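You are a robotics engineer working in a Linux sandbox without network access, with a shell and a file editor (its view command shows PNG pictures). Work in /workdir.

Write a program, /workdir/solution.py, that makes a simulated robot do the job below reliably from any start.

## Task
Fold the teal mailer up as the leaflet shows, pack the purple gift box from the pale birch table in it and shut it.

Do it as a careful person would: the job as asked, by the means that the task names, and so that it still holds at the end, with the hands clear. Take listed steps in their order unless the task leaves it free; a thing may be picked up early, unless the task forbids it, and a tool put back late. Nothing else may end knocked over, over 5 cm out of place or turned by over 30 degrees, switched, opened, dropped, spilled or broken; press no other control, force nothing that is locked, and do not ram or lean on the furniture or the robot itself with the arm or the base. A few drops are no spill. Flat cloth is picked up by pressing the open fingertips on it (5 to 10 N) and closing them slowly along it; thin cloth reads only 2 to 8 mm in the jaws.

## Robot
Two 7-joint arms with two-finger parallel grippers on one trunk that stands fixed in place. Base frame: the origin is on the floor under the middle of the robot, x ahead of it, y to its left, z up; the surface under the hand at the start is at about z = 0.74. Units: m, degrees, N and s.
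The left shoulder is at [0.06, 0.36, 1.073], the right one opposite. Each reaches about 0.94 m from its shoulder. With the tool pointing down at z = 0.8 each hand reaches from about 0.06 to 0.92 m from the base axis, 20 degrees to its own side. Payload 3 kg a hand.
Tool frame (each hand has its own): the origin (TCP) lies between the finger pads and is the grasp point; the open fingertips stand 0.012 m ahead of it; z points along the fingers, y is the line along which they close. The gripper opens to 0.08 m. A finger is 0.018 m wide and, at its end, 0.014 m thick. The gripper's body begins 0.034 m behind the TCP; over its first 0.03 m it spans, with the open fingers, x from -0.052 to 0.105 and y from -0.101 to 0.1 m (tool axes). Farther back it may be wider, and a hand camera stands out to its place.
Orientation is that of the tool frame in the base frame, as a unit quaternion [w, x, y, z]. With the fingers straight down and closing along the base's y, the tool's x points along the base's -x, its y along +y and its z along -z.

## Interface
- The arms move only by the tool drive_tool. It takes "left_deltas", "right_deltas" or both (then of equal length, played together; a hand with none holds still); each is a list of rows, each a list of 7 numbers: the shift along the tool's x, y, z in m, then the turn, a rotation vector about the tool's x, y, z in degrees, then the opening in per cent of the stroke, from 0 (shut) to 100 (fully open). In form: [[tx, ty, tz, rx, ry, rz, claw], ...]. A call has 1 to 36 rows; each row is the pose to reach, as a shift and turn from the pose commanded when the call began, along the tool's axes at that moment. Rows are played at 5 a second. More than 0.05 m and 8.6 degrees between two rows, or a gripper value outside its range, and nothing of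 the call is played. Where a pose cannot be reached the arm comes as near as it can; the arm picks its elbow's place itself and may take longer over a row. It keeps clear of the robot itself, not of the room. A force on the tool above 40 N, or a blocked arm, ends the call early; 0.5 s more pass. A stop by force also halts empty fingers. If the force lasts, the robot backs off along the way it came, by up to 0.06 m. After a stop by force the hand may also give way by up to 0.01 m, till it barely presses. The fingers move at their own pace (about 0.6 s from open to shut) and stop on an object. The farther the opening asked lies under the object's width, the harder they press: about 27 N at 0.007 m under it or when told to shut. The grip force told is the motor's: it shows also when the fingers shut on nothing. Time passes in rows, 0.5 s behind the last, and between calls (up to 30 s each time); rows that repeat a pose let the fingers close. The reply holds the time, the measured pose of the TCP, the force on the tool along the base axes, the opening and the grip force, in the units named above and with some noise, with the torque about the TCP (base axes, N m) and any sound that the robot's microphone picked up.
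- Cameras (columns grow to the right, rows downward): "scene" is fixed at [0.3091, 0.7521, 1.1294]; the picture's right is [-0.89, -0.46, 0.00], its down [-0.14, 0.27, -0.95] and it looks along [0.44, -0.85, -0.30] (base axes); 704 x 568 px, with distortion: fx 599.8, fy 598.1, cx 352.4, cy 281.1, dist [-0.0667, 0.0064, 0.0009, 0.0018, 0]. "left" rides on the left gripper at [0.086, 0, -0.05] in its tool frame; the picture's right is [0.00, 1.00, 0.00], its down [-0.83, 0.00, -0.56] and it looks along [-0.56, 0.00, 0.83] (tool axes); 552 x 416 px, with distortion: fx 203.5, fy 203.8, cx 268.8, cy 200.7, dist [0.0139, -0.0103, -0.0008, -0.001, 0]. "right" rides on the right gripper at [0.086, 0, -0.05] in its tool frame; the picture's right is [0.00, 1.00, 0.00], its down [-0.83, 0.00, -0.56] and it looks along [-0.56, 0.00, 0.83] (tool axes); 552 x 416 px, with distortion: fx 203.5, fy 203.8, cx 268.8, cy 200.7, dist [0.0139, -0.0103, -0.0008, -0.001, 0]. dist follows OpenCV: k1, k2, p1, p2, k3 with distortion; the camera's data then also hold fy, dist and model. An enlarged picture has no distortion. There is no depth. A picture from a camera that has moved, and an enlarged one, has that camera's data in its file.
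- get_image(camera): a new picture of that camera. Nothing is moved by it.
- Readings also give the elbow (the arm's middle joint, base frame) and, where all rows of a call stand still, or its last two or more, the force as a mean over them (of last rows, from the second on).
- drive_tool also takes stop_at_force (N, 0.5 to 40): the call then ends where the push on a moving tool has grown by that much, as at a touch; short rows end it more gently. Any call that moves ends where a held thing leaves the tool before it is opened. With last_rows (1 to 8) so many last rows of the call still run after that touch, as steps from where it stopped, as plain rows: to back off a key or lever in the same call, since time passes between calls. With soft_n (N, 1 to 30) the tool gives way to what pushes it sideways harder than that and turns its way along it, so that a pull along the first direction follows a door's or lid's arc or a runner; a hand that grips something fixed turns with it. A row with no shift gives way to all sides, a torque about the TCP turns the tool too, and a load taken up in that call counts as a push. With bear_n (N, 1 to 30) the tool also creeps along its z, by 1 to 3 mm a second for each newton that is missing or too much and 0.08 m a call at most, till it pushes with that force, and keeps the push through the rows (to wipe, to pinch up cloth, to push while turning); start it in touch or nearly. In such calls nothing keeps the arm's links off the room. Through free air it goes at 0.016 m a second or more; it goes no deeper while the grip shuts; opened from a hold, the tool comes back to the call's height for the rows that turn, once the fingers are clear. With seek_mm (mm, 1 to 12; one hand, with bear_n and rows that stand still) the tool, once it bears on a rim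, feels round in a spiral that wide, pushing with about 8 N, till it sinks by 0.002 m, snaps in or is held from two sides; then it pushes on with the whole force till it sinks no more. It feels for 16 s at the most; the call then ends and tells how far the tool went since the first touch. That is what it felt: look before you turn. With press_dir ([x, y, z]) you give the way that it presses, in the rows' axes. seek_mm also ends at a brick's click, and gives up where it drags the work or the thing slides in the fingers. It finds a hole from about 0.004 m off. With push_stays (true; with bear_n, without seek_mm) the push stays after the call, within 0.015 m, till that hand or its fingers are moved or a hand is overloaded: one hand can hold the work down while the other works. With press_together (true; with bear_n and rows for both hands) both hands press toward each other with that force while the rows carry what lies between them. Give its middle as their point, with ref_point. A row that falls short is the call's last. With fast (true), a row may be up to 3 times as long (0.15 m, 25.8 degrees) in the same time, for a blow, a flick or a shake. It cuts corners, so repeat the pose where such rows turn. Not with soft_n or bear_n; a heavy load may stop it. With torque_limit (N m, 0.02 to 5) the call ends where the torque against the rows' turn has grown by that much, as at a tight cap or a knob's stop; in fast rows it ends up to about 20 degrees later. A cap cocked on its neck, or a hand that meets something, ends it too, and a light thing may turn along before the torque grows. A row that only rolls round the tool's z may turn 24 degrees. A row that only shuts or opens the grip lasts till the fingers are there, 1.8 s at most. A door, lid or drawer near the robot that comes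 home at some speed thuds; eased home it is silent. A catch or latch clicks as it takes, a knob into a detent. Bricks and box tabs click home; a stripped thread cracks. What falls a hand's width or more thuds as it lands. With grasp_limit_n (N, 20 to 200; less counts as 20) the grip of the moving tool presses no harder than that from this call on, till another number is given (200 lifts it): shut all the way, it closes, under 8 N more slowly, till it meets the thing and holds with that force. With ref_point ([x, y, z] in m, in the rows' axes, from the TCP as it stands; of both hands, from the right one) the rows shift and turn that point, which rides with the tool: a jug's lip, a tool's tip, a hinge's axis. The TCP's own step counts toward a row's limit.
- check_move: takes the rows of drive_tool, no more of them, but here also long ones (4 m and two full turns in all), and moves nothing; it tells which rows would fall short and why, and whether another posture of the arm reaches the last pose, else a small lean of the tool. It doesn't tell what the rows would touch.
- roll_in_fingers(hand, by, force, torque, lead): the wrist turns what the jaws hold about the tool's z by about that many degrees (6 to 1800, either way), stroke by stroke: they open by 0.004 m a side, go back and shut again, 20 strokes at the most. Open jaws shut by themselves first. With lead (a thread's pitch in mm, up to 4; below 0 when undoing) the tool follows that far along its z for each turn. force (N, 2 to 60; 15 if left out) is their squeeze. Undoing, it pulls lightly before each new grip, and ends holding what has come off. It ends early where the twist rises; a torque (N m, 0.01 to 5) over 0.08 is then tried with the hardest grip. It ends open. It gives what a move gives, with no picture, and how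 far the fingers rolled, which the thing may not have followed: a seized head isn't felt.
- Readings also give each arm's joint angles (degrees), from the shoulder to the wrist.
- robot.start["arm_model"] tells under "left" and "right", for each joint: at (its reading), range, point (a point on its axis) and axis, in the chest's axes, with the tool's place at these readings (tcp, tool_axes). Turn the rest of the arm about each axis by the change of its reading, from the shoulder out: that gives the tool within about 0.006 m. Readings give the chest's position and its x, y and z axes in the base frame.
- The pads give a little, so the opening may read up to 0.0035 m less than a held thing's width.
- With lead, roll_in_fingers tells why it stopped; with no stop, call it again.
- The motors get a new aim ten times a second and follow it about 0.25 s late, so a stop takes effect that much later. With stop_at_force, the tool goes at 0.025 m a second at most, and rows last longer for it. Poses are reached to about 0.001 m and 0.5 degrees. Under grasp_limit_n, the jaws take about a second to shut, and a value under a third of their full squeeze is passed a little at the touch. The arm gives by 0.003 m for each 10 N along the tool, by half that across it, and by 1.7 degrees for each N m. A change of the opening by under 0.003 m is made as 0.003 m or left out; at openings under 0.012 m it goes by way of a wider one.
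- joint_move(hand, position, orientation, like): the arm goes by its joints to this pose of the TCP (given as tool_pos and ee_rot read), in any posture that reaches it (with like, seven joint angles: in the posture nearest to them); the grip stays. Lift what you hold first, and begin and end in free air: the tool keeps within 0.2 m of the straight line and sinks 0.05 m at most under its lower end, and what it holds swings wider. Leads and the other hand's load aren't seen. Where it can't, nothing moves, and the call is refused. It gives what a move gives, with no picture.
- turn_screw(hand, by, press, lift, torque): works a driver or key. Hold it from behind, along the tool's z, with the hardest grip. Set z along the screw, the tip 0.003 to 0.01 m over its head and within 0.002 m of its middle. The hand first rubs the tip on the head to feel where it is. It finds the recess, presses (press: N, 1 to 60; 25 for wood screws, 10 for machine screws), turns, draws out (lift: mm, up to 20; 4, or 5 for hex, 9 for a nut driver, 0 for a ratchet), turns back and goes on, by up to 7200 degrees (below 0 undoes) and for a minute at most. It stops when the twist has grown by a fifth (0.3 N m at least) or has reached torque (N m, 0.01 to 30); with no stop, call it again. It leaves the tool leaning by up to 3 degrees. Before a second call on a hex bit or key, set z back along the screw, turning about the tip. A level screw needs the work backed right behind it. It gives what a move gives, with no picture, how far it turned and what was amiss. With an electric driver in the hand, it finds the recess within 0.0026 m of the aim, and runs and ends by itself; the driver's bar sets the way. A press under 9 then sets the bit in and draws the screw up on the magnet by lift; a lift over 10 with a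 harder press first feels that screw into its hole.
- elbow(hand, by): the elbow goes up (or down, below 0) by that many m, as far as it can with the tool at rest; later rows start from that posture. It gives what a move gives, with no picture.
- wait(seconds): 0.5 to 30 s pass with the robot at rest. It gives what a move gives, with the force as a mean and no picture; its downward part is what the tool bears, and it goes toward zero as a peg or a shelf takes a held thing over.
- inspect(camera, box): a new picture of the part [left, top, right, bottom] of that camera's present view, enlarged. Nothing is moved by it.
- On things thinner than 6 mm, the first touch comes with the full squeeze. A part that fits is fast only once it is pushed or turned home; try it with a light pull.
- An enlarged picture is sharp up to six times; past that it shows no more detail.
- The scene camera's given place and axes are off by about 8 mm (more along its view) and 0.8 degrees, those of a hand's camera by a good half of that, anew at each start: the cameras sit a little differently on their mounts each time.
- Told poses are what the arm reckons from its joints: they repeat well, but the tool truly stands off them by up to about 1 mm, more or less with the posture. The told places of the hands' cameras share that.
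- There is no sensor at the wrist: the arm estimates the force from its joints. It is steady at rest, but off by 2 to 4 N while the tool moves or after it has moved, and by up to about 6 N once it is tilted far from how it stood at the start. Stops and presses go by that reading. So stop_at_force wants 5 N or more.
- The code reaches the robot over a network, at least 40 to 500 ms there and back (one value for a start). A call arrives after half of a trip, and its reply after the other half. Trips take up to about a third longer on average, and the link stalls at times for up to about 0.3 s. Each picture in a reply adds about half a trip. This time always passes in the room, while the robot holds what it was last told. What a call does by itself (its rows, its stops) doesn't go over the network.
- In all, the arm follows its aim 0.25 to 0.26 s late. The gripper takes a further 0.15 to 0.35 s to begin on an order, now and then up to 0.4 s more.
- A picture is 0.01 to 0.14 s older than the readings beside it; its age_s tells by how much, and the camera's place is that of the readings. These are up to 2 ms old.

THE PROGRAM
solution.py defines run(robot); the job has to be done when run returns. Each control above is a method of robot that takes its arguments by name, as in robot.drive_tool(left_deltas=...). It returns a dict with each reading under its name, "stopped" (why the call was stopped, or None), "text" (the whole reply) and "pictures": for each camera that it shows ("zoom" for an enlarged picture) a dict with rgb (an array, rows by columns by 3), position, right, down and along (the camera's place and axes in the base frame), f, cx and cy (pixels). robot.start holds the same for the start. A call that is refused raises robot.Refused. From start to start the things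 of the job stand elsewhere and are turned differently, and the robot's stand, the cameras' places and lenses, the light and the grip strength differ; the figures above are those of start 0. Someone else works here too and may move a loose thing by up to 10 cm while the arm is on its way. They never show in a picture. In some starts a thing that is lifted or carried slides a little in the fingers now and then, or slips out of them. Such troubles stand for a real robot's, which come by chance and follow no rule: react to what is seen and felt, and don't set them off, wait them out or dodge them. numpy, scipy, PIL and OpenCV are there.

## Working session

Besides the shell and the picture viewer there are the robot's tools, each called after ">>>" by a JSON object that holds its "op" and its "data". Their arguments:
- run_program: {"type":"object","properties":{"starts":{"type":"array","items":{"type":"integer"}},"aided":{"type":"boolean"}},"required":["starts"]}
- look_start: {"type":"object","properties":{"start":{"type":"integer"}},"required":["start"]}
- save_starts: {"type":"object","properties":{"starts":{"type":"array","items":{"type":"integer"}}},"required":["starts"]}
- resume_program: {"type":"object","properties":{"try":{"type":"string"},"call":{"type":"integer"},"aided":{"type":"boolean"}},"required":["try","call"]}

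Start 0 reads:
time_s: 0.0
left_tool_pos: [0.6032, 0.2558, 1.0077]
left_ee_rot: [0.0, 0.0, 1.0, 0.0]
left_wrist_force: [0.0, 0.0, 0.0]
left_moment: [0.0, 0.0, 0.0]
left_width: 0.0799
left_finger_force: 0.0
left_joint angles: [5.6, 4.9, 5.4, 122.2, -0.5, 52.9, 11.2]
left_elbow: [0.168, 0.342, 1.381]
right_tool_pos: [0.5897, -0.228, 0.9984]
right_ee_rot: [0.0, -0.001, 1.0, 0.0]
right_wrist_force: [0.0, 0.0, 0.0]
right_moment: [0.0, 0.0, 0.0]
right_width: 0.0799
right_finger_force: 0.0
right_joint angles: [9.5, 4.5, 4.6, 124.3, -0.5, 51.2, 14.3]
right_elbow: [0.164, -0.3358, 1.3822]
chest position: [-0.0, -0.0001, 1.0731]
chest axes: [[1.0, 0.0, 0.0], [0.0, 1.0, 0.0], [0.0, 0.0, 1.0]]
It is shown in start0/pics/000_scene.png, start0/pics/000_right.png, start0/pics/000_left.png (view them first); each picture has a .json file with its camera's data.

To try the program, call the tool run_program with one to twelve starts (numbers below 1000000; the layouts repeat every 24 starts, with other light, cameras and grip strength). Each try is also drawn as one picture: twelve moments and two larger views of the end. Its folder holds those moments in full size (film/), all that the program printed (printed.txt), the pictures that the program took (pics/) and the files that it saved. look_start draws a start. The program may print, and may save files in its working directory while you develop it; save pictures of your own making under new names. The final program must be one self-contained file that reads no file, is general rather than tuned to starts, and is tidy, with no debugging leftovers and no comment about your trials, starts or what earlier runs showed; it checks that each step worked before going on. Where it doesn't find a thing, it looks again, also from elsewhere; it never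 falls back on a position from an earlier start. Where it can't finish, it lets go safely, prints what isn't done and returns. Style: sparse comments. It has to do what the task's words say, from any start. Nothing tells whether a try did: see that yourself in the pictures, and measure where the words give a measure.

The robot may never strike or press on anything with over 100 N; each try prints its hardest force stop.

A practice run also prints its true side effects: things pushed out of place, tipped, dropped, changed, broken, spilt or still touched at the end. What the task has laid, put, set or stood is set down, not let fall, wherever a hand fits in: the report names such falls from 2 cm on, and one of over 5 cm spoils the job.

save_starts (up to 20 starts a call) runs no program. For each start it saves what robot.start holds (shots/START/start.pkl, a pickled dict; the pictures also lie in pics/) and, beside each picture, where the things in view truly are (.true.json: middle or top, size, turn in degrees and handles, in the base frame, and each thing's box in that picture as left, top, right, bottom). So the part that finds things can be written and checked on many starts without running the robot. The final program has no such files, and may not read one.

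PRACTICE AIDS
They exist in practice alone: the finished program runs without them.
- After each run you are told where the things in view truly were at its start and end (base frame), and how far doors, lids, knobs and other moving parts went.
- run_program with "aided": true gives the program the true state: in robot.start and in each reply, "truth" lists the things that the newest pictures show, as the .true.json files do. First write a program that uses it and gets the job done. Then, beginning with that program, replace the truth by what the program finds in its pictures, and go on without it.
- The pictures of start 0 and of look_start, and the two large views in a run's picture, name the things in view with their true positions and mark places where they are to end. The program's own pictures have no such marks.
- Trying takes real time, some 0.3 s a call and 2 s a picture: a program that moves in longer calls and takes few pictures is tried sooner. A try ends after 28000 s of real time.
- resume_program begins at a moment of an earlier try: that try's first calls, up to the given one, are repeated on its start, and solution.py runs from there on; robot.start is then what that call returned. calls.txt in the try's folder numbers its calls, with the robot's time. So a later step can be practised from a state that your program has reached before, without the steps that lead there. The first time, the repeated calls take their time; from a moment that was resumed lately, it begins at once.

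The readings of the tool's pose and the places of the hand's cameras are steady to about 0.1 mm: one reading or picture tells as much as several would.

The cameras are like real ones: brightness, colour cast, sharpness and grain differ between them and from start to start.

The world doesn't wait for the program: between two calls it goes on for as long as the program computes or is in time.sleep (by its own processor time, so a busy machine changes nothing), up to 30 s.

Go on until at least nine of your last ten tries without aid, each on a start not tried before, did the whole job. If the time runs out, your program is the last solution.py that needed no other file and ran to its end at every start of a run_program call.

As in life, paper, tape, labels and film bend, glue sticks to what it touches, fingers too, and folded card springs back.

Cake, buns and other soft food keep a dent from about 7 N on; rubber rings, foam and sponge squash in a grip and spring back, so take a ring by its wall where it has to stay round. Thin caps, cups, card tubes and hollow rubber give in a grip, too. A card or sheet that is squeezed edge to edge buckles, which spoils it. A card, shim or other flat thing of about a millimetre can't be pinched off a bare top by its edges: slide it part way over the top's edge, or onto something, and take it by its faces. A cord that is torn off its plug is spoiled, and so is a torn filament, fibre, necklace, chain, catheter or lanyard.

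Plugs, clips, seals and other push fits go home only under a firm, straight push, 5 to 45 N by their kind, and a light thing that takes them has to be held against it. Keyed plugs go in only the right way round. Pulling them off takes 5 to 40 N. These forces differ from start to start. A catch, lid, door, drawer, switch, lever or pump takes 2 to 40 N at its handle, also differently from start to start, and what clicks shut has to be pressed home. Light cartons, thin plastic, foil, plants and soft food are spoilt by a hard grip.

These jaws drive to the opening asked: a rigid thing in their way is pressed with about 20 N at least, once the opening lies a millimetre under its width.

```bash
cd /workdir; ls -laR . | head -50; cat start0/pics/*.json
```

```text
.:
total 16
drwxr-xr-x  4 agent agent 4096 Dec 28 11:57 .
drwxr-xr-x 22 root  root  4096 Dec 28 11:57 ..
drwxr-xr-x  2 agent agent 4096 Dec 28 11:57 pics
drwxr-xr-x  3 agent agent 4096 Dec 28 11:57 start0

./pics:
total 8
drwxr-xr-x 2 agent agent 4096 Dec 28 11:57 .
drwxr-xr-x 4 agent agent 4096 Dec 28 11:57 ..

./start0:
total 12
drwxr-xr-x 3 agent agent 4096 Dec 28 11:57 .
drwxr-xr-x 4 agent agent 4096 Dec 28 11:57 ..
drwxr-xr-x 2 agent agent 4096 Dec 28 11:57 pics

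./start0/pics:
total 1148
drwxr-xr-x 2 agent agent   4096 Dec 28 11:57 .
drwxr-xr-x 3 agent agent   4096 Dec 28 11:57 ..
-rw-r--r-- 1 agent agent    275 Jan  1  1970 000_left.json
-rw-r--r-- 1 agent agent 327415 Jan  1  1970 000_left.png
-rw-r--r-- 1 agent agent    276 Jan  1  1970 000_right.json
-rw-r--r-- 1 agent agent 292214 Jan  1  1970 000_right.png
-rw-r--r-- 1 agent agent    277 Jan  1  1970 000_scene.json
-rw-r--r-- 1 agent agent 529518 Jan  1  1970 000_scene.png
{"position": [0.5169, 0.256, 1.0582], "right": [-0.0002, 1.0, -0.0008], "down": [0.8273, 0.0006, 0.5618], "along": [0.5618, -0.0005, -0.8273], "f": 203.5, "cx": 268.8, "cy": 200.7, "fy": 203.8, "dist": [0.0139, -0.0103, -0.0008, -0.001, 0], "model": "radial", "age_s": 0.044}{"position": [0.5035, -0.2276, 1.0481], "right": [-0.0017, 1.0, -0.0005], "down": [0.8272, 0.0016, 0.5618], "along": [0.5618, 0.0006, -0.8272], "f": 203.5, "cx": 268.8, "cy": 200.7, "fy": 203.8, "dist": [0.0139, -0.0103, -0.0008, -0.001, 0], "model": "radial", "age_s": 0.032}{"position": [0.3091, 0.7521, 1.1294], "right": [-0.8896, -0.4568, 0.0], "down": [-0.1392, 0.2711, -0.9524], "along": [0.4351, -0.8472, -0.3047], "f": 599.8, "cx": 352.4, "cy": 281.1, "fy": 598.1, "dist": [-0.0667, 0.0064, 0.0009, 0.0018, 0], "model": "radial", "age_s": 0.095}
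```

View /workdir/start0/pics/000_scene.png

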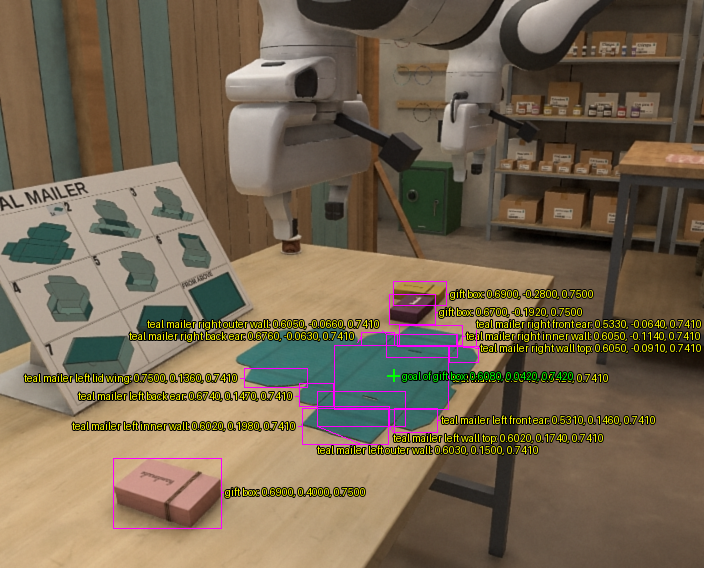

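View /workdir/start0/pics/000_left.png

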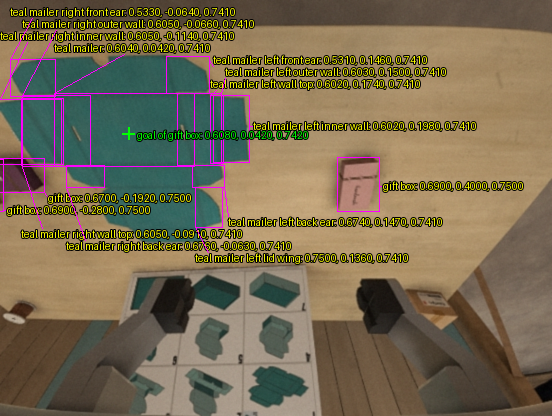

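View /workdir/start0/pics/000_right.png

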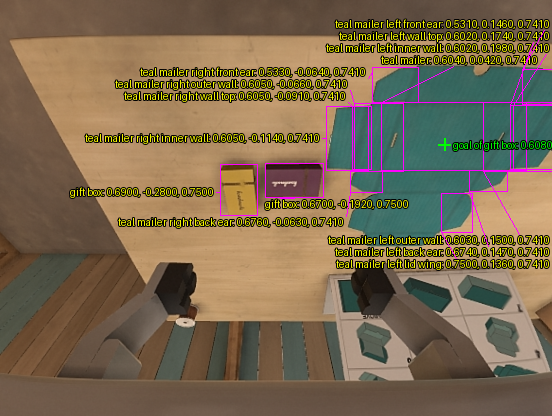

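>>> {"op": "save_starts", "data": {"starts": [0,1,2,3,4,5,6,7,8,9,10,11]}}

```text
shots/0: start.pkl, pics/000_scene.true.json, pics/000_right.true.json, pics/000_left.true.json
shots/1: start.pkl, pics/000_scene.true.json, pics/000_right.true.json, pics/000_left.true.json
shots/2: start.pkl, pics/000_scene.true.json, pics/000_right.true.json, pics/000_left.true.json
shots/3: start.pkl, pics/000_scene.true.json, pics/000_right.true.json, pics/000_left.true.json
shots/4: start.pkl, pics/000_scene.true.json, pics/000_right.true.json, pics/000_left.true.json
shots/5: start.pkl, pics/000_scene.true.json, pics/000_right.true.json, pics/000_left.true.json
shots/6: start.pkl, pics/000_scene.true.json, pics/000_right.true.json, pics/000_left.true.json
shots/7: start.pkl, pics/000_scene.true.json, pics/000_right.true.json, pics/000_left.true.json
shots/8: start.pkl, pics/000_scene.true.json, pics/000_right.true.json, pics/000_left.true.json
shots/9: start.pkl, pics/000_scene.true.json, pics/000_right.true.json, pics/000_left.true.json
shots/10: start.pkl, pics/000_scene.true.json, pics/000_right.true.json, pics/000_left.true.json
shots/11: start.pkl, pics/000_scene.true.json, pics/000_right.true.json, pics/000_left.true.json
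```

```bash
cd /workdir; nproc; free -g; python3 -c "import sys; print(sys.version)"; pip list 2>/dev/null | head -50
```

```text
2
               total        used        free      shared  buff/cache   available
Mem:               3           0           3           0           0           3
Swap:              0           0           0
3.13.15 (main, Aug  5 2026, 12:25:43) [GCC 15.3.0]
```

```bash
cd /workdir; ls shots/0 shots/0/pics; cat shots/0/pics/000_scene.true.json; echo; python3 -c "
import pickle
d=pickle.load(open('shots/0/start.pkl','rb'))
for k,v in d.items():
    if k=='pictures':
        for c,p in v.items(): print(c,{a:(b if a!='rgb' else b.shape) for a,b in p.items()})
    else: print(k, v)
"; python3 -c "
import numpy, scipy, cv2, PIL; print(numpy.__version__, scipy.__version__, cv2.__version__, PIL.__version__)
import importlib.util as u
for m in ['mujoco','matplotlib','skimage','numba','pybullet']: print(m, u.find_spec(m))"
```

```text
shots/0:
pics
start.pkl

shots/0/pics:
000_left.json
000_left.png
000_left.true.json
000_right.json
000_right.png
000_right.true.json
000_scene.json
000_scene.png
000_scene.true.json
{"time_s": 0.0, "things": [{"name": "teal mailer", "centre": [0.604, 0.042, 0.741], "size": [0.171, 0.102, 0.002], "yaw": -89.0, "tilt": 0, "foot_top_z": [0.74, 0.742], "box": [334, 345, 448, 409]}, {"name": "gift box", "centre": [0.67, -0.192, 0.75], "size": [0.089, 0.051, 0.021], "yaw": -89.0, "tilt": 0, "foot_top_z": [0.74, 0.761], "box": [389, 294, 435, 324]}, {"name": "teal mailer inside", "top": [0.608, 0.042, 0.742], "size": [0.132, 0.076], "yaw": -89.0}, {"name": "gift box", "centre": [0.69, -0.28, 0.75], "size": [0.089, 0.051, 0.021], "yaw": 3.0, "tilt": 0, "foot_top_z": [0.74, 0.761], "box": [393, 281, 446, 305]}, {"name": "teal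 mailer left inner wall", "centre": [0.602, 0.198, 0.741], "handles": [[0.602, 0.211, 0.741]], "moves": "turns", "axis": [1.0, 0.01, 0.0], "pivot": [0.602, 0.176, 0.741], "now": 0.0, "shut_open": [90.0, 0.0], "box": [302, 408, 388, 444]}, {"name": "teal mailer left wall top", "centre": [0.602, 0.174, 0.741], "moves": "turns", "axis": [1.0, 0.01, 0.0], "pivot": [0.602, 0.171, 0.741], "now": 0.0, "shut_open": [90.0, 0.0], "box": [317, 406, 389, 426]}, {"name": "teal mailer right inner wall", "centre": [0.605, -0.114, 0.741], "handles": [[0.605, -0.128, 0.741]], "moves": "turns", "axis": [-1.0, -0.01, 0.0], "pivot": [0.605, -0.093, 0.741], "now": 0.0, "shut_open": [90.0, 0.0], "box": [399, 325, 462, 345]}, {"name": "teal mailer left outer wall", "centre": [0.603, 0.15, 0.741], "moves": "turns", "axis": [1.0, 0.01, 0.0], "pivot": [0.603, 0.127, 0.741], "now": -0.0, "shut_open": [90.0, 0.0], "box": [317, 391, 405, 426]}, {"name": "teal mailer right wall top", "centre": [0.605, -0.091, 0.741], "moves": "turns", "axis": [-1.0, -0.01, 0.0], "pivot": [0.605, -0.088, 0.741], "now": 0.0, "shut_open": [90.0, 0.0], "box": [397, 334, 456, 346]}, {"name": "teal mailer left back ear", "centre": [0.674, 0.147, 0.741], "handles": [[0.67, 0.165, 0.741]], "moves": "turns", "axis": [1.0, 0.01, 0.0], "pivot": [0.676, 0.126, 0.741], "now": 0.0, "shut_open": [90.0, 0.0], "box": [299, 383, 333, 406]}, {"name": "teal mailer left front ear", "centre": [0.531, 0.146, 0.741], "handles": [[0.535, 0.163, 0.741]], "moves": "turns", "axis": [1.0, 0.01, 0.0], "pivot": [0.529, 0.124, 0.741], "now": -0.0, "shut_open": [90.0, 0.0], "box": [394, 408, 437, 432]}, {"name": "teal mailer right outer wall", "centre": [0.605, -0.066, 0.741], "moves": "turns", "axis": [-1.0, -0.01, 0.0], "pivot": [0.604, -0.044, 0.741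], "now": -0.0, "shut_open": [90.0, 0.0], "box": [386, 334, 457, 357]}, {"name": "gift box", "centre": [0.69, 0.4, 0.75], "size": [0.089, 0.051, 0.021], "yaw": 5.0, "tilt": 0, "foot_top_z": [0.74, 0.761], "box": [113, 458, 221, 528]}, {"name": "teal mailer right front ear", "centre": [0.533, -0.064, 0.741], "handles": [[0.537, -0.081, 0.741]], "moves": "turns", "axis": [-1.0, -0.01, 0.0], "pivot": [0.531, -0.042, 0.741], "now": -0.0, "shut_open": [90.0, 0.0], "box": [449, 346, 478, 362]}, {"name": "teal mailer right back ear", "centre": [0.676, -0.063, 0.741], "handles": [[0.672, -0.08, 0.741]], "moves": "turns", "axis": [-1.0, -0.01, 0.0], "pivot": [0.678, -0.041, 0.741], "now": 0.0, "shut_open": [90.0, 0.0], "box": [361, 332, 394, 345]}, {"name": "teal mailer left lid wing", "centre": [0.75, 0.136, 0.741], "handles": [[0.761, 0.149, 0.741]], "moves": "turns", "axis": [1.0, 0.01, 0.0], "pivot": [0.747, 0.121, 0.741], "now": 0.0, "shut_open": [90.0, 0.0], "box": [244, 368, 307, 387]}]}
stopped None
text time_s: 0.0
left_tool_pos: [0.6032, 0.2558, 1.0077]
left_ee_rot: [0.0, 0.0, 1.0, 0.0]
left_wrist_force: [0.0, 0.0, 0.0]
left_moment: [0.0, 0.0, 0.0]
left_width: 0.0799
left_finger_force: 0.0
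left_joint angles: [5.6, 4.9, 5.4, 122.2, -0.5, 52.9, 11.2]
left_elbow: [0.168, 0.342, 1.381]
right_tool_pos: [0.5897, -0.228, 0.9984]
right_ee_rot: [0.0, -0.001, 1.0, 0.0]
right_wrist_force: [0.0, 0.0, 0.0]
right_moment: [0.0, 0.0, 0.0]
right_width: 0.0799
right_finger_force: 0.0
right_joint angles: [9.5, 4.5, 4.6, 124.3, -0.5, 51.2, 14.3]
right_elbow: [0.164, -0.3358, 1.3822]
chest position: [-0.0, -0.0001, 1.0731]
chest axes: [[1.0, 0.0, 0.0], [0.0, 1.0, 0.0], [0.0, 0.0, 1.0]]
time_s 0.0
left_tool_pos [0.6032, 0.2558, 1.0077]
left_ee_rot [0.0, 0.0, 1.0, 0.0]
left_wrist_force [0.0, 0.0, 0.0]
left_moment [0.0, 0.0, 0.0]
left_width 0.0799
left_finger_force 0.0
left_joint angles [5.6, 4.9, 5.4, 122.2, -0.5, 52.9, 11.2]
left_elbow [0.168, 0.342, 1.381]
right_tool_pos [0.5897, -0.228, 0.9984]
right_ee_rot [0.0, -0.001, 1.0, 0.0]
right_wrist_force [0.0, 0.0, 0.0]
right_moment [0.0, 0.0, 0.0]
right_width 0.0799
right_finger_force 0.0
right_joint angles [9.5, 4.5, 4.6, 124.3, -0.5, 51.2, 14.3]
right_elbow [0.164, -0.3358, 1.3822]
chest position [-0.0, -0.0001, 1.0731]
chest axes [[1.0, 0.0, 0.0], [0.0, 1.0, 0.0], [0.0, 0.0, 1.0]]
scene {'position': array([0.3091, 0.7521, 1.1294]), 'right': array([-0.8896, -0.4568,  0.    ]), 'down': array([-0.1392,  0.2711, -0.9524]), 'along': array([ 0.4351, -0.8472, -0.3047]), 'f': 599.8, 'cx': 352.4, 'cy': 281.1, 'fy': 598.1, 'dist': array([-0.0667,  0.0064,  0.0009,  0.0018,  0.    ]), 'model': 'radial', 'age_s': 0.095, 'rgb': (568, 704, 3)}
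right {'position': array([ 0.5035, -0.2276,  1.0481]), 'right': array([-1.7e-03,  1.0e+00, -5.0e-04]), 'down': array([0.8272, 0.0016, 0.5618]), 'along': array([ 5.618e-01,  6.000e-04, -8.272e-01]), 'f': 203.5, 'cx': 268.8, 'cy': 200.7, 'fy': 203.8, 'dist': array([ 0.0139, -0.0103, -0.0008, -0.001 ,  0.    ]), 'model': 'radial', 'age_s': 0.032, 'rgb': (416, 552, 3)}
left {'position': array([0.5169, 0.256 , 1.0582]), 'right': array([-2.e-04,  1.e+00, -8.e-04]), 'down': array([8.273e-01, 6.000e-04, 5.618e-01]), 'along': array([ 5.618e-01, -5.000e-04, -8.273e-01]), 'f': 203.5, 'cx': 268.8, 'cy': 200.7, 'fy': 203.8, 'dist': array([ 0.0139, -0.0103, -0.0008, -0.001 ,  0.    ]), 'model': 'radial', 'age_s': 0.044, 'rgb': (416, 552, 3)}
arm_model {'left': {'at': [5.55, 4.91, 5.38, 122.25, -0.52, 52.87, 11.2], 'range': [[-164.0, 164.0], [-99.0, 99.0], [-164.0, 164.0], [6.0, 174.0], [-164.0, 164.0], [-33.0, 179.0], [-209.0, 119.0]], 'point': [[0.06, 0.36, 0.0], [0.06, 0.36, 0.0], [0.0869, 0.3574, 0.3148], [0.1676, 0.3418, 0.3078], [0.5169, 0.2731, 0.1417], [0.5169, 0.2731, 0.1417], [0.6032, 0.2559, 0.0347]], 'axis': [[0.0, 0.0, -1.0], [0.0968, 0.9953, 0.0], [-0.0853, 0.0083, -0.9963], [0.1893, 0.9819, -0.008], [-0.7818, 0.1557, 0.6037], [0.1947, 0.9809, -0.0008], [0.0003, 0.0008, 1.0]], 'slides': [False, False, False, False, False, False, False], 'tcp': [0.6031, 0.2558, -0.0653], 'tool_axes': [[-1.0, 0.0005, 0.0003], [0.0005, 1.0, -0.0008], [-0.0003, -0.0008, -1.0]]}, 'right': {'at': [9.48, 4.5, 4.58, 124.3, -0.48, 51.24, 14.29], 'range': [[-164.0, 164.0], [-99.0, 99.0], [-164.0, 164.0], [6.0, 174.0], [-164.0, 164.0], [-33.0, 179.0], [-209.0, 119.0]], 'point': [[0.06, -0.36, 0.0], [0.06, -0.36, 0.0], [0.0845, -0.3559, 0.315], [0.1642, -0.3359, 0.3086], [0.5045, -0.2496, 0.1323], [0.5045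, -0.2496, 0.1323], [0.5897, -0.2279, 0.0253]], 'axis': [[0.0, 0.0, 1.0], [-0.1648, 0.9863, 0.0], [0.0774, 0.0129, 0.9969], [-0.2427, 0.9701, 0.0063], [0.7553, 0.193, -0.6264], [-0.2478, 0.9688, -0.0003], [-0.0003, -0.0004, -1.0]], 'slides': [False, False, False, False, False, False, False], 'tcp': [0.5897, -0.2279, -0.0747], 'tool_axes': [[-1.0, -0.001, 0.0003], [-0.001, 1.0, -0.0004], [-0.0003, -0.0004, -1.0]]}}
2.3.5 1.16.1 4.12.0 12.3.0
matplotlib None
skimage None
numba None
pybullet None
```

>>> {"op": "save_starts", "data": {"starts": [12,13,14,15,16,17,18,19,20,21,22,23]}}

```text
shots/12: start.pkl, pics/000_scene.true.json, pics/000_right.true.json, pics/000_left.true.json
shots/13: start.pkl, pics/000_scene.true.json, pics/000_right.true.json, pics/000_left.true.json
shots/14: start.pkl, pics/000_scene.true.json, pics/000_right.true.json, pics/000_left.true.json
shots/15: start.pkl, pics/000_scene.true.json, pics/000_right.true.json, pics/000_left.true.json
shots/16: start.pkl, pics/000_scene.true.json, pics/000_right.true.json, pics/000_left.true.json
shots/17: start.pkl, pics/000_scene.true.json, pics/000_right.true.json, pics/000_left.true.json
shots/18: start.pkl, pics/000_scene.true.json, pics/000_right.true.json, pics/000_left.true.json
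shots/19: start.pkl, pics/000_scene.true.json, pics/000_right.true.json, pics/000_left.true.json
shots/20: start.pkl, pics/000_scene.true.json, pics/000_right.true.json, pics/000_left.true.json
shots/21: start.pkl, pics/000_scene.true.json, pics/000_right.true.json, pics/000_left.true.json
shots/22: start.pkl, pics/000_scene.true.json, pics/000_right.true.json, pics/000_left.true.json
shots/23: start.pkl, pics/000_scene.true.json, pics/000_right.true.json, pics/000_left.true.json
```

```bash
cd /workdir; cat > solution.py <<'EOF'
import numpy as np
from PIL import Image
def run(robot):
    def sv(r,n):
        Image.fromarray(np.asarray(r['pictures']['zoom']['rgb']).astype(np.uint8)).save(n)
    r=robot.inspect(camera='scene', box=[0,150,260,410]); print(r['text']); sv(r,'z0.png')
    r=robot.inspect(camera='scene', box=[0,170,120,290]); sv(r,'z1.png')
    r=robot.inspect(camera='scene', box=[90,160,230,300]); sv(r,'z2.png')
    r=robot.inspect(camera='scene', box=[20,260,160,400]); sv(r,'z3.png')
    r=robot.inspect(camera='scene', box=[130,220,260,350]); sv(r,'z4.png')
    r=robot.inspect(camera='left', box=[0,40,260,240]); sv(r,'z5.png')
    r=robot.inspect(camera='left', box=[120,255,320,415]); sv(r,'z6.png')
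    print({k:v for k,v in r['pictures']['zoom'].items() if k!='rgb'}, r['pictures']['zoom']['rgb'].shape)
    print(dir(robot))
    for t in robot.start.get('truth',[]): print(t)
EOF
python3 - <<'EOF'
import json,glob
for s in range(24):
    seen={}
    for c in ['scene','left','right']:
        for t in json.load(open(f'/workdir/shots/{s}/pics/000_{c}.true.json'))['things']:
            seen[(t['name'],tuple(t.get('centre',t.get('top'))))]=t
    print(s, [(t['name'],t.get('centre',t.get('top')),t['size'],t['yaw']) for t in seen.values() if 'size' in t])
EOF
```

```text
0 [('teal mailer', [0.604, 0.042, 0.741], [0.171, 0.102, 0.002], -89.0), ('gift box', [0.67, -0.192, 0.75], [0.089, 0.051, 0.021], -89.0), ('teal mailer inside', [0.608, 0.042, 0.742], [0.132, 0.076], -89.0), ('gift box', [0.69, -0.28, 0.75], [0.089, 0.051, 0.021], 3.0), ('gift box', [0.69, 0.4, 0.75], [0.089, 0.051, 0.021], 5.0)]
1 [('teal mailer', [0.751, 0.249, 0.741], [0.171, 0.102, 0.002], 45.0), ('gift box', [0.746, -0.054, 0.75], [0.089, 0.051, 0.021], -58.0), ('teal mailer inside', [0.748, 0.252, 0.742], [0.132, 0.076], 45.0), ('gift box', [0.79, -0.18, 0.75], [0.089, 0.051, 0.021], 3.0), ('gift box', [0.79, 0.5, 0.75], [0.089, 0.051, 0.021], 5.0)]
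2 [('teal mailer', [0.643, 0.185, 0.741], [0.171, 0.102, 0.002], -90.0), ('gift box', [0.714, -0.098, 0.75], [0.089, 0.051, 0.021], -50.0), ('teal mailer inside', [0.647, 0.185, 0.742], [0.132, 0.076], -90.0), ('gift box', [0.69, 0.45, 0.75], [0.089, 0.051, 0.021], 5.0)]
3 [('teal mailer', [0.704, 0.171, 0.741], [0.171, 0.102, 0.002], 41.0), ('gift box', [0.688, -0.11, 0.75], [0.089, 0.051, 0.021], 160.0), ('teal mailer inside', [0.701, 0.174, 0.742], [0.132, 0.076], 41.0), ('gift box', [0.74, -0.28, 0.75], [0.089, 0.051, 0.021], 3.0), ('gift box', [0.74, 0.4, 0.75], [0.089, 0.051, 0.021], 5.0)]
4 [('teal mailer', [0.682, 0.096, 0.741], [0.171, 0.102, 0.002], -35.0), ('gift box', [0.699, -0.107, 0.75], [0.089, 0.051, 0.021], -55.0), ('teal mailer inside', [0.684, 0.1, 0.742], [0.132, 0.076], -35.0), ('gift box', [0.69, -0.28, 0.75], [0.089, 0.051, 0.021], 3.0), ('gift box', [0.69, 0.4, 0.75], [0.089, 0.051, 0.021], 5.0)]
5 [('teal mailer', [0.633, 0.043, 0.741], [0.171, 0.102, 0.002], -97.0), ('gift box', [0.748, -0.186, 0.75], [0.089, 0.051, 0.021], 98.0), ('teal mailer inside', [0.637, 0.043, 0.742], [0.132, 0.076], -97.0), ('gift box', [0.69, 0.35, 0.75], [0.089, 0.051, 0.021], 5.0), ('gift box', [0.69, -0.33, 0.75], [0.089, 0.051, 0.021], 3.0)]
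6 [('teal mailer', [0.649, 0.255, 0.741], [0.171, 0.102, 0.002], 0.0), ('gift box', [0.568, -0.061, 0.75], [0.089, 0.051, 0.021], -17.0), ('teal mailer inside', [0.649, 0.259, 0.742], [0.132, 0.076], 0.0), ('gift box', [0.69, -0.13, 0.75], [0.089, 0.051, 0.021], 3.0), ('gift box', [0.69, 0.55, 0.75], [0.089, 0.051, 0.021], 5.0)]
7 [('teal mailer', [0.675, 0.104, 0.741], [0.171, 0.102, 0.002], -57.0), ('gift box', [0.599, -0.23, 0.75], [0.089, 0.051, 0.021], -176.0), ('teal mailer inside', [0.678, 0.106, 0.742], [0.132, 0.076], -57.0), ('gift box', [0.74, -0.33, 0.75], [0.089, 0.051, 0.021], 3.0), ('gift box', [0.74, 0.35, 0.75], [0.089, 0.051, 0.021], 5.0)]
8 [('teal mailer', [0.774, 0.164, 0.741], [0.171, 0.102, 0.002], 63.0), ('gift box', [0.809, -0.132, 0.75], [0.089, 0.051, 0.021], -174.0), ('teal mailer inside', [0.77, 0.166, 0.742], [0.132, 0.076], 63.0), ('gift box', [0.84, -0.23, 0.75], [0.089, 0.051, 0.021], 3.0)]
9 [('teal mailer', [0.706, 0.19, 0.741], [0.171, 0.102, 0.002], 34.0), ('gift box', [0.635, -0.076, 0.75], [0.089, 0.051, 0.021], -76.0), ('teal mailer inside', [0.703, 0.193, 0.742], [0.132, 0.076], 34.0), ('gift box', [0.74, -0.18, 0.75], [0.089, 0.051, 0.021], 3.0)]
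10 [('teal mailer', [0.663, 0.238, 0.741], [0.171, 0.102, 0.002], -52.0), ('gift box', [0.815, -0.001, 0.75], [0.089, 0.051, 0.021], -89.0), ('teal mailer inside', [0.666, 0.24, 0.742], [0.132, 0.076], -52.0), ('gift box', [0.74, -0.18, 0.75], [0.089, 0.051, 0.021], 3.0)]
11 [('teal mailer', [0.676, -0.016, 0.741], [0.171, 0.102, 0.002], 173.0), ('gift box', [0.64, -0.297, 0.75], [0.089, 0.051, 0.021], 82.0), ('teal mailer inside', [0.675, -0.02, 0.742], [0.132, 0.076], 173.0), ('gift box', [0.74, -0.33, 0.75], [0.089, 0.051, 0.021], 3.0), ('gift box', [0.74, 0.35, 0.75], [0.089, 0.051, 0.021], 5.0)]
12 [('teal mailer', [0.652, 0.009, 0.741], [0.171, 0.102, 0.002], -89.0), ('gift box', [0.713, -0.206, 0.75], [0.089, 0.051, 0.021], -157.0), ('teal mailer inside', [0.656, 0.009, 0.742], [0.132, 0.076], -89.0), ('gift box', [0.69, 0.35, 0.75], [0.089, 0.051, 0.021], 5.0), ('gift box', [0.69, -0.33, 0.75], [0.089, 0.051, 0.021], 3.0)]
13 [('teal mailer', [0.673, -0.001, 0.741], [0.171, 0.102, 0.002], -23.0), ('gift box', [0.664, -0.166, 0.75], [0.089, 0.051, 0.021], 49.0), ('teal mailer inside', [0.674, 0.002, 0.742], [0.132, 0.076], -23.0), ('gift box', [0.74, 0.35, 0.75], [0.089, 0.051, 0.021], 5.0), ('gift box', [0.74, -0.33, 0.75], [0.089, 0.051, 0.021], 3.0)]
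14 [('teal mailer', [0.682, 0.134, 0.741], [0.171, 0.102, 0.002], 4.0), ('gift box', [0.723, -0.081, 0.75], [0.089, 0.051, 0.021], -123.0), ('teal mailer inside', [0.682, 0.138, 0.742], [0.132, 0.076], 4.0), ('gift box', [0.74, 0.45, 0.75], [0.089, 0.051, 0.021], 5.0), ('gift box', [0.74, -0.23, 0.75], [0.089, 0.051, 0.021], 3.0)]
15 [('teal mailer', [0.675, 0.209, 0.741], [0.171, 0.102, 0.002], -24.0), ('gift box', [0.691, -0.023, 0.75], [0.089, 0.051, 0.021], 144.0), ('teal mailer inside', [0.677, 0.213, 0.742], [0.132, 0.076], -24.0), ('gift box', [0.74, -0.13, 0.75], [0.089, 0.051, 0.021], 3.0)]
16 [('teal mailer', [0.648, 0.067, 0.741], [0.171, 0.102, 0.002], -47.0), ('gift box', [0.767, -0.185, 0.75], [0.089, 0.051, 0.021], -88.0), ('teal mailer inside', [0.651, 0.07, 0.742], [0.132, 0.076], -47.0), ('gift box', [0.74, -0.28, 0.75], [0.089, 0.051, 0.021], 3.0)]
17 [('teal mailer', [0.65, 0.157, 0.741], [0.171, 0.102, 0.002], -63.0), ('gift box', [0.627, -0.122, 0.75], [0.089, 0.051, 0.021], 35.0), ('teal mailer inside', [0.654, 0.159, 0.742], [0.132, 0.076], -63.0), ('gift box', [0.69, 0.4, 0.75], [0.089, 0.051, 0.021], 5.0), ('gift box', [0.69, -0.28, 0.75], [0.089, 0.051, 0.021], 3.0)]
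18 [('teal mailer', [0.673, 0.277, 0.741], [0.171, 0.102, 0.002], -119.0), ('gift box', [0.692, -0.066, 0.75], [0.089, 0.051, 0.021], -36.0), ('teal mailer inside', [0.677, 0.275, 0.742], [0.132, 0.076], -119.0), ('gift box', [0.69, -0.18, 0.75], [0.089, 0.051, 0.021], 3.0), ('gift box', [0.69, 0.5, 0.75], [0.089, 0.051, 0.021], 5.0)]
19 [('teal mailer', [0.615, 0.209, 0.741], [0.171, 0.102, 0.002], -94.0), ('gift box', [0.604, -0.027, 0.75], [0.089, 0.051, 0.021], 128.0), ('teal mailer inside', [0.619, 0.209, 0.742], [0.132, 0.076], -94.0), ('gift box', [0.69, -0.18, 0.75], [0.089, 0.051, 0.021], 3.0), ('gift box', [0.69, 0.5, 0.75], [0.089, 0.051, 0.021], 5.0)]
20 [('teal mailer', [0.676, 0.162, 0.741], [0.171, 0.102, 0.002], -62.0), ('gift box', [0.573, -0.083, 0.75], [0.089, 0.051, 0.021], -140.0), ('teal mailer inside', [0.679, 0.164, 0.742], [0.132, 0.076], -62.0), ('gift box', [0.69, 0.45, 0.75], [0.089, 0.051, 0.021], 5.0), ('gift box', [0.69, -0.23, 0.75], [0.089, 0.051, 0.021], 3.0)]
21 [('teal mailer', [0.624, 0.11, 0.741], [0.171, 0.102, 0.002], 129.0), ('gift box', [0.685, -0.158, 0.75], [0.089, 0.051, 0.021], -94.0), ('teal mailer inside', [0.621, 0.107, 0.742], [0.132, 0.076], 129.0), ('gift box', [0.69, -0.28, 0.75], [0.089, 0.051, 0.021], 3.0)]
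22 [('teal mailer', [0.719, 0.241, 0.741], [0.171, 0.102, 0.002], -174.0), ('gift box', [0.712, -0.061, 0.75], [0.089, 0.051, 0.021], 170.0), ('teal mailer inside', [0.72, 0.237, 0.742], [0.132, 0.076], -174.0), ('gift box', [0.79, -0.18, 0.75], [0.089, 0.051, 0.021], 3.0), ('gift box', [0.79, 0.5, 0.75], [0.089, 0.051, 0.021], 5.0)]
23 [('teal mailer', [0.681, 0.177, 0.741], [0.171, 0.102, 0.002], 11.0), ('gift box', [0.609, -0.098, 0.75], [0.089, 0.051, 0.021], 49.0), ('teal mailer inside', [0.68, 0.181, 0.742], [0.132, 0.076], 11.0), ('gift box', [0.69, -0.23, 0.75], [0.089, 0.051, 0.021], 3.0), ('gift box', [0.69, 0.45, 0.75], [0.089, 0.051, 0.021], 5.0)]
```

>>> {"op": "run_program", "data": {"starts": [0], "aided": true}}

```text
start 0: the program ran to its end; ended at 2 s after 7 calls; force stops 0; side effects: none; picture: runs/003_start0/film.png
truly, at the start (base frame, m): teal mailer middle [0.604, 0.042, 0.741], turned -89.0 degrees; gift box middle [0.67, -0.192, 0.75], turned -89.0 degrees; teal mailer inside top [0.608, 0.042, 0.742], turned -89.0 degrees; gift box middle [0.69, -0.28, 0.75], turned 3.0 degrees; teal mailer left inner wall middle [0.602, 0.198, 0.741], turned to 0.0 degrees (shut 90.0, open 0.0); teal mailer left wall top middle [0.602, 0.174, 0.741], turned to 0.0 degrees (shut 90.0, open 0.0); teal mailer right inner wall middle [0.605, -0.114, 0.741], turned to 0.0 degrees (shut 90.0, open 0.0); teal mailer left outer wall middle [0.603, 0.15, 0.741], turned to -0.0 degrees (shut 90.0, open 0.0); teal mailer right wall top middle [0.605, -0.091, 0.741], turned to 0.0 degrees (shut 90.0, open 0.0); teal mailer left back ear middle [0.674, 0.147, 0.741], turned to 0.0 degrees (shut 90.0, open 0.0); teal mailer left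 front ear middle [0.531, 0.146, 0.741], turned to -0.0 degrees (shut 90.0, open 0.0); teal mailer right outer wall middle [0.605, -0.066, 0.741], turned to -0.0 degrees (shut 90.0, open 0.0); gift box middle [0.69, 0.4, 0.75], turned 5.0 degrees; teal mailer right front ear middle [0.533, -0.064, 0.741], turned to -0.0 degrees (shut 90.0, open 0.0); teal mailer right back ear middle [0.676, -0.063, 0.741], turned to 0.0 degrees (shut 90.0, open 0.0); teal mailer left lid wing middle [0.75, 0.136, 0.741], turned to 0.0 degrees (shut 90.0, open 0.0)
truly, at the end (base frame, m): teal mailer middle [0.604, 0.042, 0.741], turned -89.0 degrees; gift box middle [0.67, -0.192, 0.75], turned -89.0 degrees; teal mailer inside top [0.608, 0.042, 0.742], turned -89.0 degrees; gift box middle [0.69, -0.28, 0.75], turned 3.0 degrees; teal mailer left inner wall middle [0.602, 0.198, 0.741], turned to 0.0 degrees (shut 90.0, open 0.0); teal mailer left wall top middle [0.602, 0.174, 0.741], turned to 0.0 degrees (shut 90.0, open 0.0); teal mailer right inner wall middle [0.605, -0.114, 0.741], turned to 0.0 degrees (shut 90.0, open 0.0); teal mailer left outer wall middle [0.603, 0.15, 0.741], turned to -0.0 degrees (shut 90.0, open 0.0); teal mailer right wall top middle [0.605, -0.091, 0.741], turned to 0.0 degrees (shut 90.0, open 0.0); teal mailer left back ear middle [0.674, 0.147, 0.741], turned to 0.0 degrees (shut 90.0, open 0.0); teal mailer left front ear middle [0.531, 0.146, 0.741], turned to -0.0 degrees (shut 90.0, open 0.0); teal mailer right outer wall middle [0.605, -0.066, 0.741], turned to -0.0 degrees (shut 90.0, open 0.0); gift box middle [0.69, 0.4, 0.75], turned 5.0 degrees; teal mailer right front ear middle [0.533, -0.064, 0.741], turned to -0.0 degrees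 (shut 90.0, open 0.0); teal mailer right back ear middle [0.676, -0.063, 0.741], turned to 0.0 degrees (shut 90.0, open 0.0); teal mailer left lid wing middle [0.75, 0.136, 0.741], turned to 0.0 degrees (shut 90.0, open 0.0)
truly, parts that move: teal mailer left inner wall turns from 90 (shut) to 0 (open) degrees: 0 at the start, 0 to 0 on the way, 0 at the end; teal mailer left wall top turns from 90 (shut) to 0 (open) degrees: 0 at the start, 0 to 0 on the way, 0 at the end; teal mailer right inner wall turns from 90 (shut) to 0 (open) degrees: 0 at the start, 0 to 0 on the way, 0 at the end; teal mailer left outer wall turns from 90 (shut) to 0 (open) degrees: -0 at the start, -0 to -0 on the way, -0 at the end; teal mailer right wall top turns from 90 (shut) to 0 (open) degrees: 0 at the start, 0 to 0 on the way, 0 at the end; teal mailer left back ear turns from 90 (shut) to 0 (open) degrees: 0 at the start, 0 to 0 on the way, 0 at the end; teal mailer left front ear turns from 90 (shut) to 0 (open) degrees: -0 at the start, -0 to -0 on the way, -0 at the end; teal mailer right outer wall turns from 90 (shut) to 0 (open) degrees: -0 at the start, -0 to -0 on the way, -0 at the end
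, 'tilt': 0, 'foot_top_z': [0.74, 0.761]}
{'name': 'teal mailer left inner wall', 'centre': [0.602, 0.198, 0.741], 'handles': [[0.602, 0.211, 0.741]], 'moves': 'turns', 'axis': [1.0, 0.01, 0.0], 'pivot': [0.602, 0.176, 0.741], 'now': 0.0, 'shut_open': [90.0, 0.0]}
{'name': 'teal mailer left wall top', 'centre': [0.602, 0.174, 0.741], 'moves': 'turns', 'axis': [1.0, 0.01, 0.0], 'pivot': [0.602, 0.171, 0.741], 'now': 0.0, 'shut_open': [90.0, 0.0]}
{'name': 'teal mailer right inner wall', 'centre': [0.605, -0.114, 0.741], 'handles': [[0.605, -0.128, 0.741]], 'moves': 'turns', 'axis': [-1.0, -0.01, 0.0], 'pivot': [0.605, -0.093, 0.741], 'now': 0.0, 'shut_open': [90.0, 0.0]}
{'name': 'teal mailer left outer wall', 'centre': [0.603, 0.15, 0.741], 'moves': 'turns', 'axis': [1.0, 0.01, 0.0], 'pivot': [0.603, 0.127, 0.741], 'now': -0.0, 'shut_open': [90.0, 0.0]}
{'name': 'teal mailer right wall top', 'centre': [0.605, -0.091, 0.741], 'moves': 'turns', 'axis': [-1.0, -0.01, 0.0], 'pivot': [0.605, -0.088, 0.741], 'now': 0.0, 'shut_open': [90.0, 0.0]}
{'name': 'teal mailer left back ear', 'centre': [0.674, 0.147, 0.741], 'handles': [[0.67, 0.165, 0.741]], 'moves': 'turns', 'axis': [1.0, 0.01, 0.0], 'pivot': [0.676, 0.126, 0.741], 'now': 0.0, 'shut_open': [90.0, 0.0]}
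{'name': 'teal mailer left front ear', 'centre': [0.531, 0.146, 0.741], 'handles': [[0.535, 0.163, 0.741]], 'moves': 'turns', 'axis': [1.0, 0.01, 0.0], 'pivot': [0.529, 0.124, 0.741], 'now': -0.0, 'shut_open': [90.0, 0.0]}
{'name': 'teal mailer right outer wall', 'centre': [0.605, -0.066, 0.741], 'moves': 'turns', 'axis': [-1.0, -0.01, 0.0], 'pivot': [0.604, -0.044, 0.741], 'now': -0.0, 'shut_open': [90.0, 0.0]}
{'name': 'gift box', 'centre': [0.69, 0.4, 0.75], 'size': [0.089, 0.051, 0.021], 'yaw': 5.0, 'tilt': 0, 'foot_top_z': [0.74, 0.761]}
{'name': 'teal mailer right front ear', 'centre': [0.533, -0.064, 0.741], 'handles': [[0.537, -0.081, 0.741]], 'moves': 'turns', 'axis': [-1.0, -0.01, 0.0], 'pivot': [0.531, -0.042, 0.741], 'now': -0.0, 'shut_open': [90.0, 0.0]}
{'name': 'teal mailer right back ear', 'centre': [0.676, -0.063, 0.741], 'handles': [[0.672, -0.08, 0.741]], 'moves': 'turns', 'axis': [-1.0, -0.01, 0.0], 'pivot': [0.678, -0.041, 0.741], 'now': 0.0, 'shut_open': [90.0, 0.0]}
{'name': 'teal mailer left lid wing', 'centre': [0.75, 0.136, 0.741], 'handles': [[0.761, 0.149, 0.741]], 'moves': 'turns', 'axis': [1.0, 0.01, 0.0], 'pivot': [0.747, 0.121, 0.741], 'now': 0.0, 'shut_open': [90.0, 0.0]}
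```

```bash
cd /workdir; ls -R runs | head -60; head -c 2500 runs/003_start0/printed.txt
```

```text
runs:
003_start0

runs/003_start0:
calls.txt
film
film.png
pics
printed.txt
solution.py
z0.png
z1.png
z2.png
z3.png
z4.png
z5.png
z6.png

runs/003_start0/film:
00_0s.png
01_0s.png
02_0s.png
03_0s.png
04_0s.png
05_0s.png
06_2s.png
07_2s.png
08_2s.png
09_2s.png
10_2s.png
11_2s.png

runs/003_start0/pics:
000_left.json
000_left.png
000_right.json
000_right.png
000_scene.json
000_scene.png
001_zoom.json
001_zoom.png
002_zoom.json
002_zoom.png
003_zoom.json
003_zoom.png
004_zoom.json
004_zoom.png
005_zoom.json
005_zoom.png
006_zoom.json
006_zoom.png
007_zoom.json
007_zoom.png
2.12 times; it has an f, cx and cy of its own
{'position': array([0.5169, 0.256 , 1.0582]), 'right': array([-2.e-04,  1.e+00, -8.e-04]), 'down': array([8.273e-01, 6.000e-04, 5.618e-01]), 'along': array([ 5.618e-01, -5.000e-04, -8.273e-01]), 'f': 525.8, 'cx': 402.3, 'cy': -139.5, 'age_s': 0.044} (417, 552, 3)
['Refused', '__class__', '__delattr__', '__dict__', '__dir__', '__doc__', '__eq__', '__firstlineno__', '__format__', '__ge__', '__getattr__', '__getattribute__', '__getstate__', '__gt__', '__hash__', '__init__', '__init_subclass__', '__le__', '__lt__', '__module__', '__ne__', '__new__', '__reduce__', '__reduce_ex__', '__repr__', '__setattr__', '__sizeof__', '__static_attributes__', '__str__', '__subclasshook__', '__weakref__', '_answer', '_n', 'start']
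{'name': 'teal mailer', 'centre': [0.604, 0.042, 0.741], 'size': [0.171, 0.102, 0.002], 'yaw': -89.0, 'tilt': 0, 'foot_top_z': [0.74, 0.742]}
{'name': 'gift box', 'centre': [0.67, -0.192, 0.75], 'size': [0.089, 0.051, 0.021], 'yaw': -89.0, 'tilt': 0, 'foot_top_z': [0.74, 0.761]}
{'name': 'teal mailer inside', 'top': [0.608, 0.042, 0.742], 'size': [0.132, 0.076], 'yaw': -89.0}
{'name': 'gift box', 'centre': [0.69, -0.28, 0.75], 'size': [0.089, 0.051, 0.021], 'yaw': 3.0, 'tilt': 0, 'foot_top_z': [0.74, 0.761]}
{'name': 'teal mailer left inner wall', 'centre': [0.602, 0.198, 0.741], 'handles': [[0.602, 0.211, 0.741]], 'moves': 'turns', 'axis': [1.0, 0.01, 0.0], 'pivot': [0.602, 0.176, 0.741], 'now': 0.0, 'shut_open': [90.0, 0.0]}
{'name': 'teal mailer left wall top', 'centre': [0.602, 0.174, 0.741], 'moves': 'turns', 'axis': [1.0, 0.01, 0.0], 'pivot': [0.602, 0.171, 0.741], 'now': 0.0, 'shut_open': [90.0, 0.0]}
{'name': 'teal mailer right inner wall', 'centre': [0.605, -0.114, 0.741], 'handles': [[0.605, -0.128, 0.741]], 'moves': 'turns', 'axis': [-1.0, -0.01, 0.0], 'pivot': [0.605, -0.093, 0.741], 'now': 0.0, 'shut_open': [90.0, 0.0]}
{'name': 'teal mailer left outer wall', 'centre': [0.603, 0.15, 0.741], 'moves': 'turns', 'axis': [1.0, 0.01, 0.0], 'pivot': [0.603, 0.127, 0.741], 'now': -0.0, 'shut_open': [90.0, 0.0]}
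{'name': 'teal mailer right wall top', 'centre': [0.605, -0.091, 0.741], 'moves': 'turns', 'axis': [-1.0, -0.01, 0.0], 'pivot': [0.605, -0.088, 0.741], 'now': 0.0, 'shut_open': [90.0, 0.0]}
{'name': 'teal mailer left back ear', 'centre': [0.674, 0.147, 0.741], 'handles': [[0.67, 0.165, 0.741]], 'moves': 'turns', 'axis': [1.0, 0.01, 0.0], 'pivot': [0.676, 0.126, 0.741], 'now': 0.0, 'shut_open'
```

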